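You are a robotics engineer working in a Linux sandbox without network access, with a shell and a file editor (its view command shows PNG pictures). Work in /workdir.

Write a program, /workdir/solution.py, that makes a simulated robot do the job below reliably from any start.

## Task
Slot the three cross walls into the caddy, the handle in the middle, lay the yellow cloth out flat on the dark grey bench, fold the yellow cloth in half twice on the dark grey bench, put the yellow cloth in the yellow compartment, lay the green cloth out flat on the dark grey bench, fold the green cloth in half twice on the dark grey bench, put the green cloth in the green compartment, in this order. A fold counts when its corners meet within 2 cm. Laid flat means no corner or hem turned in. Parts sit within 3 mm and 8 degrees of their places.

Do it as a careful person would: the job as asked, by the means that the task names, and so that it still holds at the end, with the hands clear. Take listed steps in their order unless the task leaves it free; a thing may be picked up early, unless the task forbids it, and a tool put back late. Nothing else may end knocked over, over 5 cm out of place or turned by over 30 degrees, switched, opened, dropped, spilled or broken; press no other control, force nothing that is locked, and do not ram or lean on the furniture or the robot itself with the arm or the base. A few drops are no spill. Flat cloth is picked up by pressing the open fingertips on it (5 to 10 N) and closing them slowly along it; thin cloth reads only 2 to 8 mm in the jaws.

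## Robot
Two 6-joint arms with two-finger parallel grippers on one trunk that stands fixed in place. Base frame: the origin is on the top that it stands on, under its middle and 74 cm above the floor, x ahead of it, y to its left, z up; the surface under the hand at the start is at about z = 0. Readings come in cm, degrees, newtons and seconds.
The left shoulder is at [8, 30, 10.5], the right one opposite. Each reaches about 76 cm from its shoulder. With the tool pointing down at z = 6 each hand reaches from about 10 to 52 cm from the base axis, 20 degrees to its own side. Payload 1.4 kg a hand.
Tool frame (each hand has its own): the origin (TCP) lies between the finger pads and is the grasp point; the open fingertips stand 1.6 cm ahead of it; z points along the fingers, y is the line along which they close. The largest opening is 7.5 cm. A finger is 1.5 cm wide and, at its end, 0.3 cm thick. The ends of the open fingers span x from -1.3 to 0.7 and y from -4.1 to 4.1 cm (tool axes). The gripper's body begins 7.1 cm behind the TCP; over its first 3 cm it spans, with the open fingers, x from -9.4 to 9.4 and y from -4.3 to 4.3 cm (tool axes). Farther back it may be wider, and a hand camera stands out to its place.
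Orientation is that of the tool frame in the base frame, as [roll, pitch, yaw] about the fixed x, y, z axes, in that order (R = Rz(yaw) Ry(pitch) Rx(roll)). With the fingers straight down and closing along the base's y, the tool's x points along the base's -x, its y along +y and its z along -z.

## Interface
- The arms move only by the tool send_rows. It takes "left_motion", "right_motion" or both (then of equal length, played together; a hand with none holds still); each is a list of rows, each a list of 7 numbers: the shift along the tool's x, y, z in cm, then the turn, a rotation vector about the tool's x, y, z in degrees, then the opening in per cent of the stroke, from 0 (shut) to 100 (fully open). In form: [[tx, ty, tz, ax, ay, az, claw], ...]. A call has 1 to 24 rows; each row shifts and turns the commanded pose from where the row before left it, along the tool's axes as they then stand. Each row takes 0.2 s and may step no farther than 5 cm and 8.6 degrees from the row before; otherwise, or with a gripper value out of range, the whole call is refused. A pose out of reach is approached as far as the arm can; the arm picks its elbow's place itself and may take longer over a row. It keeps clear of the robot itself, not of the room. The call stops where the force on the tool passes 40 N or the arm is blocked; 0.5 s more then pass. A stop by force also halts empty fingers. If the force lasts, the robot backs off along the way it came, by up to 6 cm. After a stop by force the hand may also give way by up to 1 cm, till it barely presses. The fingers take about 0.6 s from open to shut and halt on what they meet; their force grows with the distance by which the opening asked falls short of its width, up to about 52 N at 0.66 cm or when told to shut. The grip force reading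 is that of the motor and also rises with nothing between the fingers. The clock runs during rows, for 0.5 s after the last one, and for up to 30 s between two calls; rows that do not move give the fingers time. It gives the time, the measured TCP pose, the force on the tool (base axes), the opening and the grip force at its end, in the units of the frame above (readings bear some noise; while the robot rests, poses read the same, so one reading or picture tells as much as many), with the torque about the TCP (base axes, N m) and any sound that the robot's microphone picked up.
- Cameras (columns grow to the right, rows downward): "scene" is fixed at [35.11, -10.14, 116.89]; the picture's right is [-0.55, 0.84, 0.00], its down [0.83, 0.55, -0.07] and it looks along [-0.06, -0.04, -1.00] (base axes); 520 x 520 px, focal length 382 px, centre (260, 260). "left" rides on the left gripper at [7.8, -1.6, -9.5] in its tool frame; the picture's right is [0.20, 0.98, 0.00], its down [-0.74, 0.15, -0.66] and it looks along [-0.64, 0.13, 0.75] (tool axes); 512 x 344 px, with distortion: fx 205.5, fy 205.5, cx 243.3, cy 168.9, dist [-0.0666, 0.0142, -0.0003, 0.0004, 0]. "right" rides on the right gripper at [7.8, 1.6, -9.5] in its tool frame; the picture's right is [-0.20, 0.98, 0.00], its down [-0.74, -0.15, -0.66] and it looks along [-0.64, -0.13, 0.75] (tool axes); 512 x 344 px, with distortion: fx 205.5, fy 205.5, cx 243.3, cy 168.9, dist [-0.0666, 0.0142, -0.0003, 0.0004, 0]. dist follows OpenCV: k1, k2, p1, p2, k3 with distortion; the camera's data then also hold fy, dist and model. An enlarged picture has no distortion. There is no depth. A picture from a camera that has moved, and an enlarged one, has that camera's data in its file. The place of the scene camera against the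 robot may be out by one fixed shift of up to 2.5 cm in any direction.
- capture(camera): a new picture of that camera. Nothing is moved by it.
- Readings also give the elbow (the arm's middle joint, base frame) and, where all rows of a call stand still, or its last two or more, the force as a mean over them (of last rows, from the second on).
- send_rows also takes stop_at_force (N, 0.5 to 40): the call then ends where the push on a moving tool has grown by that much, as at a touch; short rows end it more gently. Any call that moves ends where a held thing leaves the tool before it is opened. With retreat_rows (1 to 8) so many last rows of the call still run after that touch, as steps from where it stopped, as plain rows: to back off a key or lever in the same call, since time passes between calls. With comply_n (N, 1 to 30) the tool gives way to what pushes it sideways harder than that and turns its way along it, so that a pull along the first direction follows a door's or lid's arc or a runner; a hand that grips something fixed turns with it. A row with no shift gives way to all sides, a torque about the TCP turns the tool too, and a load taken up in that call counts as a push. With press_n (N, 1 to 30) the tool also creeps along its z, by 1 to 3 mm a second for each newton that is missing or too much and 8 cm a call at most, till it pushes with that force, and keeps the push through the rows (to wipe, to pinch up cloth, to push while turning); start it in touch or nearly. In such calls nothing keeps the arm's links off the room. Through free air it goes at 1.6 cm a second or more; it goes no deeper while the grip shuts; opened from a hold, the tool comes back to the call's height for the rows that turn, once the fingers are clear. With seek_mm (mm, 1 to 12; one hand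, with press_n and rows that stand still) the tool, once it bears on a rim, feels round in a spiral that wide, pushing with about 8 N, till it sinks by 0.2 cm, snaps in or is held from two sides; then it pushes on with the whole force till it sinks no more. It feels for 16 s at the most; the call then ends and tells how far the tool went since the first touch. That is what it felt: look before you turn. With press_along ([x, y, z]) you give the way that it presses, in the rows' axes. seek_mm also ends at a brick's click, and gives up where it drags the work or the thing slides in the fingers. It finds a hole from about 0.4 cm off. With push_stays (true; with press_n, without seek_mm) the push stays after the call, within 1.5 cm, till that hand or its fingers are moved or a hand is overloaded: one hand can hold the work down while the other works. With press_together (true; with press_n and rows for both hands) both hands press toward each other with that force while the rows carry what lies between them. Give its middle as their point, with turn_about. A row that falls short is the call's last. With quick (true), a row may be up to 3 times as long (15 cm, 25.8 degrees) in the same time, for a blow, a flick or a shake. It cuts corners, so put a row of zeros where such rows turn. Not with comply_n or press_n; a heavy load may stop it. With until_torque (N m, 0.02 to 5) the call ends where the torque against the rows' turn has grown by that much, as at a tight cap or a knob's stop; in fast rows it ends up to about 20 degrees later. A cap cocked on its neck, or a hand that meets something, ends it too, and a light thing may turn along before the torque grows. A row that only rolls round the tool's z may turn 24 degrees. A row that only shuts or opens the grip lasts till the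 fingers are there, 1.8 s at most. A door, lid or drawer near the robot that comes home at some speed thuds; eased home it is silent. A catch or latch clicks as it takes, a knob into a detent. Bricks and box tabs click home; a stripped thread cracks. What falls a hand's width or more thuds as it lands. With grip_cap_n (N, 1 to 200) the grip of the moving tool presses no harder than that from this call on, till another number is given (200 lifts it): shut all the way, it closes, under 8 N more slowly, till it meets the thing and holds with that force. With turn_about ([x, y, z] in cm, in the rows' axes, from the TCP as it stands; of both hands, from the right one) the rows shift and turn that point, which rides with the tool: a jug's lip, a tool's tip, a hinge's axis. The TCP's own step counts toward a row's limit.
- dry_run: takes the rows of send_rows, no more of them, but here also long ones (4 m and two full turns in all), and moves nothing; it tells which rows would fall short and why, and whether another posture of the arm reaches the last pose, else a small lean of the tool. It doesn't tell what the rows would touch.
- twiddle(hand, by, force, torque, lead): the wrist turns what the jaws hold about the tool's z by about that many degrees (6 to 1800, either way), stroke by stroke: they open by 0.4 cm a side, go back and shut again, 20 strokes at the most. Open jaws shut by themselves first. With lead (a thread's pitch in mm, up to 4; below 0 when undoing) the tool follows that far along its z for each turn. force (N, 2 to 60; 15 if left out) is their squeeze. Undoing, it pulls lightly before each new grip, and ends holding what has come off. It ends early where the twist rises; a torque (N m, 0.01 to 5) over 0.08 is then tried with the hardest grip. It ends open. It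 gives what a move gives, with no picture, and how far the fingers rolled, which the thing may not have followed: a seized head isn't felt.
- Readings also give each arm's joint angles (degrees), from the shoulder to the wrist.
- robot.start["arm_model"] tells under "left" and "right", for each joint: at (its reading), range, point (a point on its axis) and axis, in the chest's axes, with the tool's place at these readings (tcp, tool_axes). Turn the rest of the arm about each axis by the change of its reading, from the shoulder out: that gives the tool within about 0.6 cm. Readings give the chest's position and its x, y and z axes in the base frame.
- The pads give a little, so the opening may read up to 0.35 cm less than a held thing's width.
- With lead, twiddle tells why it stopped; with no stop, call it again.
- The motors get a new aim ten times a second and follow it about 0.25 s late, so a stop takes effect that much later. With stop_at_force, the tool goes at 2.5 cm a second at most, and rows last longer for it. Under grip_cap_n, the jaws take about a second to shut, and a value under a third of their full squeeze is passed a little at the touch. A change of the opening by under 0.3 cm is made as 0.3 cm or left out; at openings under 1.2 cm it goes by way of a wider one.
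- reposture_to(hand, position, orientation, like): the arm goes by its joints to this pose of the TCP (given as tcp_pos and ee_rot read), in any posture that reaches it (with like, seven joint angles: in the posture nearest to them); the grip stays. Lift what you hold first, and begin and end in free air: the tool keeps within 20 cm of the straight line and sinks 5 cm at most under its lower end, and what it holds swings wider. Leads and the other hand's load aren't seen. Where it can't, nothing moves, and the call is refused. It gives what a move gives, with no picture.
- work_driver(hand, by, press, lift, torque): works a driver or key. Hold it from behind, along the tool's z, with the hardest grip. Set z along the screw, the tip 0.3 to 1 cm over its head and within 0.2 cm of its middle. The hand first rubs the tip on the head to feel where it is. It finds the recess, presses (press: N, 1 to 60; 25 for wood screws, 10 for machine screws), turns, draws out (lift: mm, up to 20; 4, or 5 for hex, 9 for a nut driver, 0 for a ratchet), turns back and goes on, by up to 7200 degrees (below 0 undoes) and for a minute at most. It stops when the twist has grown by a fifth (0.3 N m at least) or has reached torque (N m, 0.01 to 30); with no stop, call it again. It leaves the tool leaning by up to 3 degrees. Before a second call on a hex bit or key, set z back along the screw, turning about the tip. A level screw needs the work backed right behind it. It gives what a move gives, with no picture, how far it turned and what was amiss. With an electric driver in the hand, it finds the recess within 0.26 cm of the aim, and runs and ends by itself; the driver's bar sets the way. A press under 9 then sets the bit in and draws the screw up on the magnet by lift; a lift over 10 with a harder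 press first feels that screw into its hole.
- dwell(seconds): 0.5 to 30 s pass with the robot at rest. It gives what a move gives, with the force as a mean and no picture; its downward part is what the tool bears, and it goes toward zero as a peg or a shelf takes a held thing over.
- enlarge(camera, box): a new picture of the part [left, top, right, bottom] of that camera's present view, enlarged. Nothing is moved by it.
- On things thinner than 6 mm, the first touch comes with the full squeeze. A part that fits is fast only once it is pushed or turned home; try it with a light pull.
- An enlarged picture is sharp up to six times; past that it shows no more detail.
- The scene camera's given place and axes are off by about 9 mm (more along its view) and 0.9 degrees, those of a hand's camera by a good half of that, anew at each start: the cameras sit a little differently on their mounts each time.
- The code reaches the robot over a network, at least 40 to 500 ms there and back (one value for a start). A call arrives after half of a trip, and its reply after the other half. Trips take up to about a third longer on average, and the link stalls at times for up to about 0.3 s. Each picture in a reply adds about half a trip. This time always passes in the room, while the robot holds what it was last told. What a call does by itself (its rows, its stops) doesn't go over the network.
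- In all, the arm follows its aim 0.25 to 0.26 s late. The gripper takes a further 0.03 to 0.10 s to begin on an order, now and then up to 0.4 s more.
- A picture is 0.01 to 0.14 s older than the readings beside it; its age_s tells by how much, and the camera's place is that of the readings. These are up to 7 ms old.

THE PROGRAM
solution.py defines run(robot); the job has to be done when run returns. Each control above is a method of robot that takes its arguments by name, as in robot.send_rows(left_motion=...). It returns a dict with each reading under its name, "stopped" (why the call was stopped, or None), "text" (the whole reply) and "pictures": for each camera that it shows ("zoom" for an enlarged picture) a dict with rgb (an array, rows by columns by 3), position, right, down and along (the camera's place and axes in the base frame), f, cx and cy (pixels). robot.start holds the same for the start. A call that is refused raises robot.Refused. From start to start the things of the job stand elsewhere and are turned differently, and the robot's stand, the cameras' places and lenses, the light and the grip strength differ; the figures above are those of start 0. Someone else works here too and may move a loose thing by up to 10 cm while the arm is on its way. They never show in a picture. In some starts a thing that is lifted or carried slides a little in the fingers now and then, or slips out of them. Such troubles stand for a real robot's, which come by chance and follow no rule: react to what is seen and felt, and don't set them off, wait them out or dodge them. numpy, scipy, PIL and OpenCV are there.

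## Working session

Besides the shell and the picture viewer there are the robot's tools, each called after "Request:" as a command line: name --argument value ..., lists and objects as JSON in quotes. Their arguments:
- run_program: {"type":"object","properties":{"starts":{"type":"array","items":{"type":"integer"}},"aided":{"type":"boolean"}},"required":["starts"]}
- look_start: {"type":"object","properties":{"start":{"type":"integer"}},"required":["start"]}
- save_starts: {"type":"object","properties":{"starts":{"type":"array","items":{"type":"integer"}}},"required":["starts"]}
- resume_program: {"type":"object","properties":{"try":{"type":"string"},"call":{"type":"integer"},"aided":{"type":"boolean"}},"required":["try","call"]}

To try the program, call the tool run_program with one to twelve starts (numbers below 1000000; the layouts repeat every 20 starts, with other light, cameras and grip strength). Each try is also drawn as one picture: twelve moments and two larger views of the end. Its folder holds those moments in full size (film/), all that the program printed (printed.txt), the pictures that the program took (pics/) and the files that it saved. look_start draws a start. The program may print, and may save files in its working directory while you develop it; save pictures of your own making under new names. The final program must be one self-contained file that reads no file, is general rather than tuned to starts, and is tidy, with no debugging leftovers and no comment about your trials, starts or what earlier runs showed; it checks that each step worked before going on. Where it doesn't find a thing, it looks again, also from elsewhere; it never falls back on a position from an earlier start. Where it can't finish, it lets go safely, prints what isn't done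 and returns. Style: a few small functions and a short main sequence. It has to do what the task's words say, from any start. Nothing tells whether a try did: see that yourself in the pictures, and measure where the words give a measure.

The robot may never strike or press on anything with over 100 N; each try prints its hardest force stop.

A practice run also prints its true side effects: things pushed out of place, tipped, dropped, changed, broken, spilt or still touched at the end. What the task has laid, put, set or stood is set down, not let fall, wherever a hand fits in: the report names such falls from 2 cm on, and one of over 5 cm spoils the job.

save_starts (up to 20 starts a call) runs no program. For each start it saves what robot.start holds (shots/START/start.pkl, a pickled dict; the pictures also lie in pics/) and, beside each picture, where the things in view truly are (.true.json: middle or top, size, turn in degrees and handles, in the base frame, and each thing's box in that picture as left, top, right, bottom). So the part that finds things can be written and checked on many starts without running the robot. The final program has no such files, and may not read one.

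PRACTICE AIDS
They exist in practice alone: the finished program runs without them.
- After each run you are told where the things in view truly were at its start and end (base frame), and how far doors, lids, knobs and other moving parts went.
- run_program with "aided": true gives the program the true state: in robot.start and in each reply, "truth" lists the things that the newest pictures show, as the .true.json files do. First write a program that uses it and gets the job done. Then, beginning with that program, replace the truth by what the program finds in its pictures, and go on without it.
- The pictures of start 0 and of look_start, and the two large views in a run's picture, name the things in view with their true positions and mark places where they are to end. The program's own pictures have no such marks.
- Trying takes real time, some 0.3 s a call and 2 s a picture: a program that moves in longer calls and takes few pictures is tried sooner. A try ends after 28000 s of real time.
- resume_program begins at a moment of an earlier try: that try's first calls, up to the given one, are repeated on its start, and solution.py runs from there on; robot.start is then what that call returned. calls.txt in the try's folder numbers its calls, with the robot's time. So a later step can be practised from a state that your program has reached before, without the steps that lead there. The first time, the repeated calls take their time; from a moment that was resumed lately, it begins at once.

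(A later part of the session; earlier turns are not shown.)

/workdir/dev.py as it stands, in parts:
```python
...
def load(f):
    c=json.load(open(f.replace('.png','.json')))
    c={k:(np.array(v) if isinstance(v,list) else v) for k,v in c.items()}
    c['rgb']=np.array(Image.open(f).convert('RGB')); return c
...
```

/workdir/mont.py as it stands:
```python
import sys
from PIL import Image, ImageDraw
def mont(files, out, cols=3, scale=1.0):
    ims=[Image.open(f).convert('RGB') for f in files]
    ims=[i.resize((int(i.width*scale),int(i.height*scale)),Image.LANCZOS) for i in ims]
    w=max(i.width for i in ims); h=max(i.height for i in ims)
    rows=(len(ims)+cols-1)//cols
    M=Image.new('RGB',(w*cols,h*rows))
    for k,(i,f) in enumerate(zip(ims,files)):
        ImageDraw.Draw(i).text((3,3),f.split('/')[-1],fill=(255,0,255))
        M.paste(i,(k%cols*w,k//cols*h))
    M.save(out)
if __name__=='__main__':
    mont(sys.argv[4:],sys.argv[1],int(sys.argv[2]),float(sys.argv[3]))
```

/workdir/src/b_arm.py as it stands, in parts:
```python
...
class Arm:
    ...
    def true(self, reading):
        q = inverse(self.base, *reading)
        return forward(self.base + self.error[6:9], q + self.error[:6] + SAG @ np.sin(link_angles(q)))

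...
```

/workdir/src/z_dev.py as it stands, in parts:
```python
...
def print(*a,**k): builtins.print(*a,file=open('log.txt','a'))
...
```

```bash
cd /workdir; cat e7.py e8.py t8.py t9.py; python3 -c "
import json;print(json.dumps(json.load(open('shots/0/pics/000_scene.true.json'))['things'],indent=None))"; nproc; free -g
```

```text
def mask_of(view,colour):
    r,g,b=cv2.GaussianBlur(view.rgb,(0,0),.8).astype(np.float32).transpose(2,0,1)
    if colour=='yellow': return (((np.minimum(r,g)-b)/(np.maximum(r,g)+20)>.2)&(r>.9*g)).astype(np.float32)
    return ((g-np.maximum(r,b))/(g+20)>.09).astype(np.float32)
def hlook(a):
    r=a.robot.capture(camera=a.name); a.reply={**a.reply,**r}
    v=View(r['pictures'][a.name]); v.origin+=a.pose[1]@a.fix; return v
def calib(a):
    v=View(a.robot.start['pictures'][a.name]); s=a.robot.start
    a.fix=mount_error(v,np.array(s[a.name+'_tcp_pos']),Rotation.from_euler('xyz',s[a.name+'_ee_rot'],degrees=True).as_matrix())
def corner_near(v,colour,guess,out,z):
    g=np.arange(-5,5,.05); P=at(guess,z)+g[:,None,None]*A(1,0,0)+g[None,:,None]*A(0,1,0)
    m=v.sample(P,mask_of(v,colour))>.5
    if m.sum()<200: raise Trouble('no cloth')
    Q=P[m]; s=Q@out; return Q[s>s.max()-.12].mean(0)+.1*out
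def rollM(a):
    R=a.pose[1]; ax=unit(np.cross(UP,R[:,1])); return float(np.array(a.reply[a.name+'_moment'])@ax)
def shut(a,w0,gs):
    ws=list(np.arange(w0-gs,1.25,-gs))+[0]
    rows=[[0,0,.011*(-1)**i,0,0,0,float(100*w/7.5)] for i,w in enumerate(ws)]
    rows+=[[0,0,0 if len(ws)%2==0 else -.011,0,0,0,0]]
    a.opening=0
    safe(send,{a:rows})
def tcorners(a,name): 
    t=thing(a.reply,name+' cloth'); return (np.array(t[0]['own_corners']),t[0]['top_z']) if t else (None,None)
def trial(a,rng,name,C,k):
    c=at(C[k]); u=unit(at(C[(k+1)%4])-c); v=unit(at(C[k-1])-c); n=unit(u+v)
    mode=rng.choice(['edge','edge','diag','cross']); w0=rng.choice([3,4,5.5]); ins=rng.choice([.5,1.1]); b=rng.choice([1,2.]); depth=rng.choice([.6,1.3]); gs=rng.choice([.35,1.]); lev=rng.choice([0,1])
    if rng.random()<.5: u,v=v,u
    if mode=='edge': axis=u; off=(ins+w0/2)*u+b*v
    if mode=='diag': axis=n; off=(ins+.9+w0/2)*n
    if mode=='cross': axis=np.cross(UP,n); off=(w0/2+.7+1.41*ins)*n
    p=c+off
    try: yaw,leans=best(a,[p],bearing(axis),.05)
    except ValueError: return
    lean=leans[0]
    if abs(wrap(yaw+90-bearing(axis),180))>12 or lean>30: return
    R=tool(yaw,lean); zc=max(0,.03*(dist(p,a.base)-20))+.012*lean
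    a.move(*a.route(at(p,zc+2),R,7)[:-1],(at(p,zc+2),R,w0)); settle([a],tries=2)
    c1=corner_near(hlook(a),name,c,-n,zc); p=c1+off
    a.move((at(p,zc+.8),)); settle([a],tries=2)
    t0=a.reply['t']
    a.move((at(p,zc-.6),),step=1)
    z=a.pose[0][2]; a.move((at(p,z-depth),))
    Ms=[round(rollM(a),2)]; roll=0; step=1.2
    if lev:
        for i in range(4):
            if abs(Ms[-1])<.005*w0*a.force[2]*.5: break
            if i and Ms[-1]*Ms[-2]<0: step/=2
            roll-=np.sign(Ms[-1])*step
            a.move((None,turn(roll*heading(yaw))@R)); Ms.append(round(rollM(a),2))
    F=a.force[2]; tip=a.pose[0]; hlook(a)
    t1=a.reply['t']; shut(a,w0,gs); w=a.width; t2=a.reply['t']; drift=(a.pose[0]-tip)@axis
    hzoom(a.robot,box=(145,60,365,208))
    safe(a.move,(at(p,z+6),R),step=1.5); hlook(a); D,top=tcorners(a,name); wl=a.width
    safe(a.move,(at(p,z+.6),),step=1.5); safe(a.move,(None,None,w0+.5),(at(p,z+5),),step=1.5); hlook(a); E,top2=tcorners(a,name)
    print(f"TRIAL {name[0]} {mode} w0={w0} ins={ins} b={b} depth={depth} gs={gs} lev={lev} lean={lean} r={dist(p,a.base):.0f} zc={z-zc:.2f} F={F} Ms={Ms} dc={dist(c1,c):.1f} drift={drift:.2f} w={w} wl={wl} top={top} cz={D[k][2]} held={int(top>4)} after={top2} moved={(E[k]-C[k])@n:.1f},{E[k][2]} ts={t2-t1:.1f} t={a.reply['t']}")
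def run(robot):
    a=Arm(robot,'right'); calib(a)
    rng=np.random.default_rng(int(abs(robot.start['pictures']['scene']['position'][0])*1000))
    for name in ('green','yellow'):
      for k in range(4):
        for attempt in range(6):
            if attempt==0:
                a.reply={**a.reply,**robot.capture(camera='scene')}
                C,top=tcorners(a,name); O,_=tcorners(a,'green' if name=='yellow' else 'yellow')
                edge=thing(a.reply,'dark grey bench')[0]['top'][0]+36.5
            if C[k][0]>edge-1 or dist(C[k],a.base)>54 or dist(C[k],a.base)<17 or cv2.pointPolygonTest(O[:,:2].astype('f4'),tuple(C[k][:2]),True)>-2: break
            t=a.reply['t']
            try: trial(a,rng,name,C,k)
            except Trouble as e: print('TROUBLE',e); safe(a.move,(at(a.aim[0],6),None,5))
            if a.reply['t']>t: break
def run(robot):
    arms=[Arm(robot,'right'),Arm(robot,'left')]
    cad=A(*thing(robot.start,'cloth caddy')[0]['centre'])
    rng=np.random.default_rng(1); data=[]
    G=np.array([cad+A(x,y,-1) for x in np.linspace(-20,20,9) for y in np.linspace(-9,9,5)])
    for a in arms:
        s=robot.start; v=View(s['pictures'][a.name]); R0=Rotation.from_euler('xyz',s[a.name+'_ee_rot'],degrees=True).as_matrix()
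        off=(v.origin-s[a.name+'_tcp_pos'])@R0; Rc=R0.T@v.axes; sg=np.sign(a.base[1]); n=0
        while n<16:
            tip=A(rng.uniform(15,52),sg*rng.uniform(-6,35),rng.uniform(11,26))
            if dist(tip,a.base)<20 or dist(tip,A(0,0))<24: continue
            try: tip,R=a.reaching(tip,(rng.uniform(-15,30),rng.uniform(-25,25),rng.uniform(-105,105)))
            except Trouble: continue
            if a.margin(tip,R)<3 or -R[2,2]<.7: continue
            v.origin=tip-TIP*R[:,2]+R@off; v.axes=R@Rc; u=v.pixels(G)
            ok=v.holds(u)&~((u[:,1]>150)&(abs(u[:,0]-250)<130))
            if ok.mean()<.7: continue
            n+=1
            safe(a.move,*a.route(tip,R,12,2))
            r=robot.capture(camera=a.name)
            data.append((a.name,r['pictures'][a.name],{k:r[k] for k in r if k.startswith(a.name)},a.lead.copy()))
        a.move(*a.route(A(35,sg*40,14),tool(0,5),14))
    pickle.dump(data,open('cal.pkl','wb'))
from lib import *
import time
M={'right':(np.array([7.779, 1.621, -9.47]),turn([-29.5, -36.26, 96.82])),'left':(np.array([7.779, -1.621, -9.47]),turn([-34.35, -27.98, 74.69]))}
class Ar(Arm):
    reading=None
    def __init__(s,name): s.name=name; s.base=np.array([6., 30. if name == 'left' else -30., 10.5]); s.error=np.zeros(15)
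rng=np.random.default_rng(0)
for n in (1,5,6,10):
    cad=[t for t in truth(n) if t['name']=='cloth caddy'][0]['centre']
    arms={h:Ar(h) for h in M}; S={h:[] for h in M}
    for h,pic,r,lead in pickle.load(open(f'runs/013_start{n}/cal.pkl','rb')):
        v=View(pic); R=v.axes@M[h][1].T; arms[h].reading=(v.origin-R@M[h][0]+TIP*R[:,2],R)
        c0=CADDY.placed(at(cad)+at(rng.normal(0,2,2)),turn(rng.normal(0,1)*UP))
        S[h].append(Sighting(arms[h],v,c0))
    al=S['right']+S['left']
    c,m=solve_errors(list(arms.values()),al,c0); print(n,c.origin-at(cad),turn_of(c.axes)[2]); print('  ',np.array(m).round(0)); print('  ',np.array([s.share for s in al]))
    for a in arms.values(): print('  ',a.error, np.sqrt((np.array([s.misfit(c) for s in S[a.name]])**2).mean(0)).round(1))
    for k in (2,3):
        E=[]
        for i in range(4):
            t=time.time(); sub=[s for h in S for s in rng.choice(S[h],k,replace=False)]
            c,_=solve_errors(list(arms.values()),sub,c0)
            E+=[s.misfit(c)[4:]*[.15,.15,.15,.3,.3,.3] for s,mm in zip(al,m) if mm<6]
        print('   k',k,np.sqrt((np.array(E)**2).mean(0)),np.abs(E).max(0),time.time()-t)
from lib import *
import time
ims=[]
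for n in range(20):
    s=start(n); T={t['name']:t for t in truth(n)}; v=View(s['pictures']['scene']); t0=time.time()
    c=spot_caddy(v); c,q,_=fit(v,c,on_bench(c,1.5,3))
    true=CADDY.placed(at(T['cloth caddy']['centre']),np.eye(3))
    v2=v.moved(c.origin,true.origin,c.axes.T)
    r=spot_rest(v2,true,(-3.2,0,3.2))
    if r is None: print(n,'none'); continue
    boxes=REST.boxes+[(x,(y[0]+d,y[1]+d),(z[0]+.5,z[1]+.5),f) for w,d in ((END_WALL,-3.2),(HANDLE_WALL,0),(END_WALL,3.2)) for x,y,z,f in w.boxes]
    b=Body(boxes,r.origin,r.axes); b2,q2,_=fit(v2,b,on_bench(b,1,4))
    tr=at(T['wall rest']['centre'])
    print(n,c.origin-true.origin,'%.1f q %.2f'%(turn_of(c.axes)[2],q),'| rest',r.origin-tr,b2.origin-tr,'%.1f q %.2f'%(wrap(turn_of(b2.axes)[2]-T['handle wall']['yaw'],180),q2),'%.1f'%(time.time()-t0))
    u=v2.pixels(tr).astype(int); im=overlay(v2,[b2,true],3); x,y=np.clip(u*3-150,0,1560-300); ims.append(im[y:y+300,x:x+300])
save(grid(ims,5))
[{"name": "end wall", "centre": [27.3, -18.4, 2.3], "size": [20.2, 0.5, 3.5], "yaw": 165.0, "tilt": 0, "foot_top_z": [0.5, 4.0], "box": [227, 222, 279, 269]}, {"name": "handle wall", "centre": [28.1, -15.3, 3.6], "size": [20.2, 0.5, 6.2], "yaw": 165.0, "tilt": 0, "foot_top_z": [0.5, 6.7], "box": [234, 230, 287, 277]}, {"name": "end wall", "centre": [28.9, -12.2, 2.3], "size": [20.2, 0.5, 3.5], "yaw": 165.0, "tilt": 0, "foot_top_z": [0.5, 4.0], "box": [241, 239, 294, 285]}, {"name": "yellow cloth", "centre": [43.2, -65.6, 0.0], "corners": [[59.5, -76.8, -2.7], [54.6, -49.3, 0.1], [26.7, -54.8, 0.1], [32.8, -82.3, 0.3]], "top_z": 0.4, "own_corners": [[59.5, -76.8, -2.7], [54.6, -49.3, 0.1], [26.7, -54.8, 0.1], [32.8, -82.3, 0.3]], "lies_open": 1.0, "box": [40, 145, 155, 264]}, {"name": "dark grey bench", "top": [18.5, -29.0, 0.0],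 "size": [138.0, 73.0], "yaw": 90.0}, {"name": "yellow compartment", "top": [40.4, 5.5, 0.5], "size": [18.2, 18.2], "yaw": 90.0}, {"name": "green cloth", "centre": [15.8, -65.2, 0.1], "corners": [[33.9, -56.8, 0.1], [7.1, -47.6, 0.1], [-1.6, -74.4, 0.1], [25.3, -83.5, 0.1]], "top_z": 0.3, "own_corners": [[25.3, -83.5, 0.1], [33.9, -56.8, 0.1], [7.1, -47.6, 0.1], [-1.6, -74.4, 0.1]], "lies_open": 1.0, "box": [83, 70, 212, 194]}, {"name": "green compartment", "top": [21.6, 5.5, 0.5], "size": [18.2, 18.2], "yaw": 90.0}, {"name": "wall rest", "centre": [28.1, -15.3, 0.8], "size": [8.6, 11.2, 1.5], "yaw": 75.0, "tilt": 0, "foot_top_z": [0.0, 1.5], "box": [237, 231, 284, 277]}, {"name": "cloth caddy", "centre": [31.0, 5.5, 2.0], "size": [19.4, 40.4, 4.0], "yaw": 90.0, "tilt": 0, "foot_top_z": [0.0, 4.0], "box": [247, 226, 379, 379]}]
2
               total        used        free      shared  buff/cache   available
Mem:               3           0           3           0           0           3
Swap:              0           0           0
```

View /workdir/start0/pics/000_scene.png

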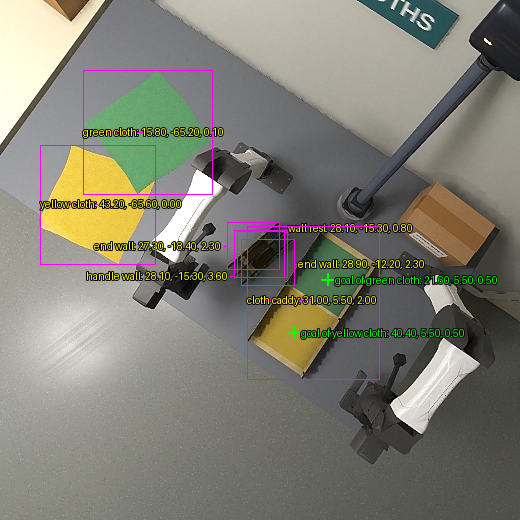

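```bash
cd /workdir; git add -A >/dev/null 2>&1 -- src *.py *.sh; git commit -qm "work in progress" ; grep -l -i "wall" e*.py; cat e1.py | head -70; ls runs; cat e6.py | head -60
```

```text
e2.py
def run(robot):
    CAM['scene']=robot.start['pictures']['scene']
    a=Arm(robot,'right')
    C=np.array(thing(robot.start,'yellow cloth')[0]['own_corners'])
    def see():
        z=zoom(robot,A(34,-56,0),50); t=thing(z,'yellow cloth')[0]; print({k:v for k,v in t.items() if k!='name'})
    # far edge is C0-C1 ; near edge C3-C2 ; fold C1-C2 edge onto C0-C3
    m0=(C[1]+C[2])/2; m1=(C[0]+C[3])/2; u=(m1-m0)/np.linalg.norm(m1-m0)
    yaw=np.degrees(np.arctan2(u[1],u[0]))
    g=m0+1.2*u
    R=down(yaw,20)
    a.jump(g+A(0,0,8),R)
    a.move(g+A(0,0,3),g=45)
    robot.capture(camera='right')
    a.move(g+A(0,0,0),stop_at_force=4,step=.5)
    a.sync()
    dn=[float(v) for v in R.T@A(0,0,-1)]
    a.path([(None,None,None)]*4,press_n=7,press_along=dn)
    robot.capture(camera='right')
    a.grip(0,n=10,press_n=7,press_along=dn)
    robot.capture(camera='right')
    a.sync()
    a.move(a.p+A(0,0,4)+u*1.5,step=1)
    robot.capture(camera='right'); see()
    a.move(g+u*8+A(0,0,9),step=1.5,R=down(yaw,10))
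    robot.capture(camera='right'); see()
    a.move(g+u*13+A(0,0,10),step=1.5,R=down(yaw,0))
    robot.capture(camera='right'); see()
    a.move(g+u*19+A(0,0,8),step=1.5,R=down(yaw,0))
    robot.capture(camera='right'); see()
    a.move(g+u*24+A(0,0,3),step=1.5,R=down(yaw,0))
    robot.capture(camera='right'); see()
    a.grip(50,n=3)
    robot.capture(camera='right')
    a.move(a.p+A(0,0,8))
    robot.capture(camera='right')
    a.jump(A(25,-15,20),down(30))
    see()
002_start1
003_start0
004_start2
005_start0
006_start2
007_start2
008_start2
009_start2
010_start2
011_start2
011_start5
011_start7
012_start0
012_start1
012_start10
012_start11
012_start2
012_start3
012_start4
012_start5
012_start6
012_start7
012_start8
012_start9
013_start1
013_start10
013_start5
013_start6
def rollM(a):
    R=a.pose[1]; ax=unit(np.cross(UP,R[:,1])); return float(np.array(a.reply[a.name+'_moment'])@ax), float(np.degrees(np.arcsin(R[2,1])))
def run(robot):
    a=Arm(robot,'right')
    C=corners_of(robot.start,'green'); corners_of(robot.start,'yellow')
    for p,yaw,lean in ((A(26,-40,0),-25,0),(A(46,-32,0),60,15)):
        R=tool(yaw,lean)
        a.move(*a.route(at(p,4),R,10),(at(p,2),R,4.5)); settle([a])
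        a.move((at(p,-.3+.03*lean),),step=1); log(a,'down')
        for roll in (0,1,2,4,2,0,-2,-4,-2,0):
            a.move((None,turn(roll*heading(yaw))@R))
            print('roll',roll,'M %.2f read %.1f'%rollM(a),'z %.2f'%a.pose[0][2],a.force)
        a.move((at(p,6),))
    c=C.mean(0); p=at(c); yaw=bearing(p-a.base); R=tool(yaw,5)
    a.move(*a.route(at(p,4),R,10),(at(p,2),R,7.5)); settle([a])
    a.move((at(p,-.1),),step=1); log(a,'down'); print(rollM(a))
    q=p+A(0,8,0)
    a.move((at(q,-.1),),step=1.5); log(a,'slid')
    corners_of(dzoom(robot,c,70),'green')
    a.move((at(q,-.1),tool(yaw+45,5)),spin=4); log(a,'turned')
    corners_of(dzoom(robot,c,70),'green')
    a.move((at(p,-.1),R),step=1.5,spin=4); log(a,'back')
    a.move((at(p,8),))
    r=dzoom(robot,c,70); corners_of(r,'green'); corners_of(r,'yellow')bash: git: command not found
```

```bash
cd /workdir; cat e2.py | head -60; tail -40 runs/004_start2/printed.txt; ls runs/004_start2/pics | head -40
```

```text
LOG=[]
def run(robot):
    CAM['scene']=robot.start['pictures']['scene']
    a=Arm(robot,'right'); l=Arm(robot,'left')
    def rec(a,tag): LOG.append((tag,a.h,a.p.copy(),a.R.copy(),{k:v for k,v in a.r.items() if k not in('pictures','truth')}))
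    def wait(a,tag=''): a.path([(None,None,None)]*3); rec(a,tag)
    H=thing(robot.start,'handle wall')[0]; E=thing(robot.start,'end wall')
    yaw=H['yaw']-180
    l.jump(A(31,24,9),down(-90,25)); wait(l)
    robot.capture(camera='left')
    robot.enlarge(camera='left', box=[170,60,330,170])
    l.move(A(31,22,6),down(-90,35)); wait(l)
    robot.capture(camera='left')
    l.move(A(31,22,14),down(-90,25))
    l.move(A(36,12,14),down(-50,25)); wait(l)
    robot.capture(camera='left')
    c=np.array(H['centre']); R=down(yaw)
    a.jump(A(c[0],c[1],12),R); wait(a)
    a.move(g=40); wait(a)
    robot.capture(camera='right')
    a.move(A(c[0],c[1],6.0),step=1); wait(a)
    robot.capture(camera='right')
    a.grip(0,n=3); wait(a)
    robot.capture(camera='right')
    a.move(A(c[0],c[1],14),step=1); wait(a)
    z=robot.capture(camera='right'); print(thing(z,'handle wall'),thing(z,'wall rest'))
    a.move(A(28,-4,14),down(0)); wait(a)
    l.move(A(28,10,18),down(-90,45)); wait(l)
    z=robot.capture(camera='left'); print(thing(z,'handle wall'))
    robot.enlarge(camera='left', box=[130,20,370,180])
    l.move(A(28,20,16),down(-90,25)); l.move(A(22,22,14),down(-60,15)); wait(l)
    a.move(A(31,5.5,11),down(90,0)); wait(a)
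    z=robot.capture(camera='right'); print(thing(z,'handle wall'))
    robot.capture(camera='left')
    zoom(robot,A(31,5.5,3),28)
    a.move(A(31,5.5,9.7),step=.5); wait(a)
    z=robot.capture(camera='right'); print(thing(z,'handle wall'))
    robot.capture(camera='left')
    zoom(robot,A(31,5.5,3),28)
    # stiffness
    l.move(A(30,28,14),down(0,0))
    for p,R in ((A(30,28,4),down(0,0)),(A(45,25,4),down(0,15)),(A(20,25,4),down(-60,0))):
        l.move(p+A(0,0,3),R); wait(l,'free')
        for z in (3,2,1,0,-1,0,1,2,3):
            l.move(A(p[0],p[1],z),step=.5); wait(l,'press')
        l.move(p+A(0,0,3),R)
    pickle.dump(LOG,open('log.pkl','wb'))
jump t=1.2 real=1 p=[ 37.62 -46.27   7.55] dp=[-0.67  0.47 -0.55] dR=[2.44 3.21 4.57] F=[3.8, -2.2, 0.2] w=7.5 gf=0.1 stop=None []
move t=2.2 real=2 p=[ 37.83 -46.49   3.7 ] dp=[-0.46  0.25  0.6 ] dR=[0.94 0.49 0.7 ] F=[0.3, -1.5, 1.4] w=3.35 gf=0.1 stop=None []
move t=4.3 real=5 p=[ 38.55 -46.86   2.  ] dp=[ 0.26 -0.12  1.9 ] dR=[-0.04 -1.51  0.55] F=[-1.3, 0.2, 1.4] w=3.35 gf=0.0 stop=stopped in row 6 (right hand): the force on the tool changed by as much as was asked; the commanded pose now lies on the row's line, as far along as the tool got ["stopped in row 6 (right hand): the force on the tool changed by as much as was asked; the commanded pose now lies on the row's line, as far along as the tool got"]
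move t=5.7 real=8 p=[ 38.56 -46.85   1.95] dp=[ 0.01  0.01 -0.05] dR=[ 0.01  0.09 -0.03] F=[-0.4, 1.2, 4.1] w=3.35 gf=0.1 stop=None []
move t=10.4 real=17 p=[ 38.96 -47.17   1.9 ] dp=[ 0.41 -0.31 -0.1 ] dR=[-0.99 -0.85 -0.05] F=[-1.8, 0.0, 8.6] w=0.17 gf=59.0 stop=None []
move t=12.1 real=21 p=[ 38.44 -48.07   3.66] dp=[-0.38  0.59 -2.25] dR=[ 0.79  1.8  -0.9 ] F=[-2.4, 1.9, -0.8] w=0.17 gf=59.2 stop=None []
{'centre': [37.0, -58.4, 0.4], 'corners': [[48.9, -45.6, 0.1], [27.8, -42.7, 0.1], [21.9, -70.2, 0.3], [50.1, -73.8, 0.1]], 'top_z': 3.7, 'own_corners': [[50.1, -73.8, 0.1], [48.9, -45.6, 0.1], [27.8, -42.7, 0.1], [21.9, -70.2, 0.3]], 'lies_open': 0.93}
move t=14.0 real=27 p=[ 37.37 -54.65   7.37] dp=[-0.18  0.06 -1.76] dR=[-1.18  1.21 -1.7 ] F=[-3.2, 3.7, -0.1] w=0.17 gf=58.9 stop=None []
{'centre': [36.6, -60.0, 1.0], 'corners': [[49.3, -56.7, 1.5], [28.2, -48.9, 0.1], [22.0, -70.2, 0.3], [50.1, -74.0, 0.1]], 'top_z': 7.0, 'own_corners': [[50.1, -74.0, 0.1], [42.2, -49.4, 0.1], [32.7, -46.0, 0.1], [22.0, -70.2, 0.3]], 'lies_open': 0.77}
move t=15.6 real=33 p=[ 36.8  -59.82   8.24] dp=[-0.29 -0.13 -1.91] dR=[-1.53  1.67 -1.62] F=[-4.8, 4.9, -1.9] w=0.17 gf=59.1 stop=None []
{'centre': [36.5, -62.0, 1.4], 'corners': [[50.1, -60.0, 0.3], [25.1, -53.6, 1.6], [22.0, -70.2, 0.3], [50.1, -74.2, 0.1]], 'top_z': 7.7, 'own_corners': [[50.1, -74.2, 0.1], [41.3, -53.7, 0.1], [34.7, -51.1, 0.1], [22.0, -70.2, 0.3]], 'lies_open': 0.64}
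move t=17.1 real=37 p=[ 36.4  -61.68   7.5 ] dp=[-0.13  3.98 -0.67] dR=[-0.3   1.94 -1.2 ] F=[-3.8, 6.1, -1.2] w=0.17 gf=59.0 stop=None ['right hand out of reach, approached as far as the arm can: row 3 (row 3: joint 4 at its end (1 is at the shoulder); short by 1.3 cm and 0.0 degrees)']
{'centre': [36.4, -62.7, 1.2], 'corners': [[50.0, -60.3, 0.9], [24.4, -55.2, 1.4], [21.9, -70.2, 0.3], [50.1, -74.2, 0.1]], 'top_z': 6.7, 'own_corners': [[50.1, -74.2, 0.1], [41.1, -54.8, 0.1], [34.3, -52.3, 0.1], [21.9, -70.2, 0.3]], 'lies_open': 0.6}
move t=18.9 real=46 p=[ 36.09 -66.57   3.34] dp=[0.02 4.07 0.15] dR=[-1.03  0.71 -1.2 ] F=[-3.7, 5.3, 0.8] w=0.17 gf=59.1 stop=None []
{'centre': [36.1, -65.4, 0.3], 'corners': [[50.1, -62.7, 1.1], [23.7, -58.0, 0.1], [21.7, -71.8, 0.3], [49.6, -76.6, 0.1]], 'top_z': 2.6, 'own_corners': [[49.6, -76.6, 0.1], [39.7, -57.3, 0.1], [30.7, -55.6, 0.1], [21.7, -71.8, 0.3]], 'lies_open': 0.56}
move t=20.8 real=52 p=[ 36.08 -66.4    3.08] dp=[ 0.01  4.24 -0.11] dR=[-0.51  0.96 -1.  ] F=[-2.1, 2.6, 0.8] w=3.8 gf=0.0 stop=None []
move t=21.7 real=54 p=[ 36.09 -66.41   3.08] dp=[ 0.02  4.23 -8.11] dR=[-0.51  0.96 -1.  ] F=[-3.2, 3.1, -0.2] w=3.8 gf=0.1 stop=None ['right hand out of reach, approached as far as the arm can: row 1 (row 1: joint 4 at its end (1 is at the shoulder); short by 1.4 cm and 2.0 degrees)']
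Traceback (most recent call last):
  File "solution.py", line 83, in run
    a.jump(A(25,-15,20),down(30))
    ~~~~~~^^^^^^^^^^^^^^^^^^^^^^^
  File "solution.py", line 21, in jump
    s.r = s.robot.reposture_to(hand=s.h, position=[float(v) for v in p], orientation=[float(v) for v in Rot.from_matrix(R).as_euler('xyz', degrees=True)])
          ~~~~~~~~~~~~~~~~~~~~^^^^^^^^^^^^^^^^^^^^^^^^^^^^^^^^^^^^^^^^^^^^^^^^^^^^^^^^^^^^^^^^^^^^^^^^^^^^^^^^^^^^^^^^^^^^^^^^^^^^^^^^^^^^^^^^^^^^^^^^^^^^
Refused: it found no way there; nothing moved
000_left.json
000_left.png
000_right.json
000_right.png
000_scene.json
000_scene.png
003_right.json
003_right.png
007_right.json
007_right.png
009_right.json
009_right.png
012_right.json
012_right.png
013_zoom.json
013_zoom.png
015_right.json
015_right.png
016_zoom.json
016_zoom.png
018_right.json
018_right.png
019_zoom.json
019_zoom.png
021_right.json
021_right.png
023_zoom.json
023_zoom.png
025_right.json
025_right.png
026_zoom.json
026_zoom.png
028_right.json
028_right.png
030_right.json
030_right.png
```

```bash
cd /workdir; python3 mont.py v/m.png 3 0.9 $(ls runs/005_start0/pics/*.png | grep -v 000_ | sed -n '4,15p')
```

```text
(no output)
```

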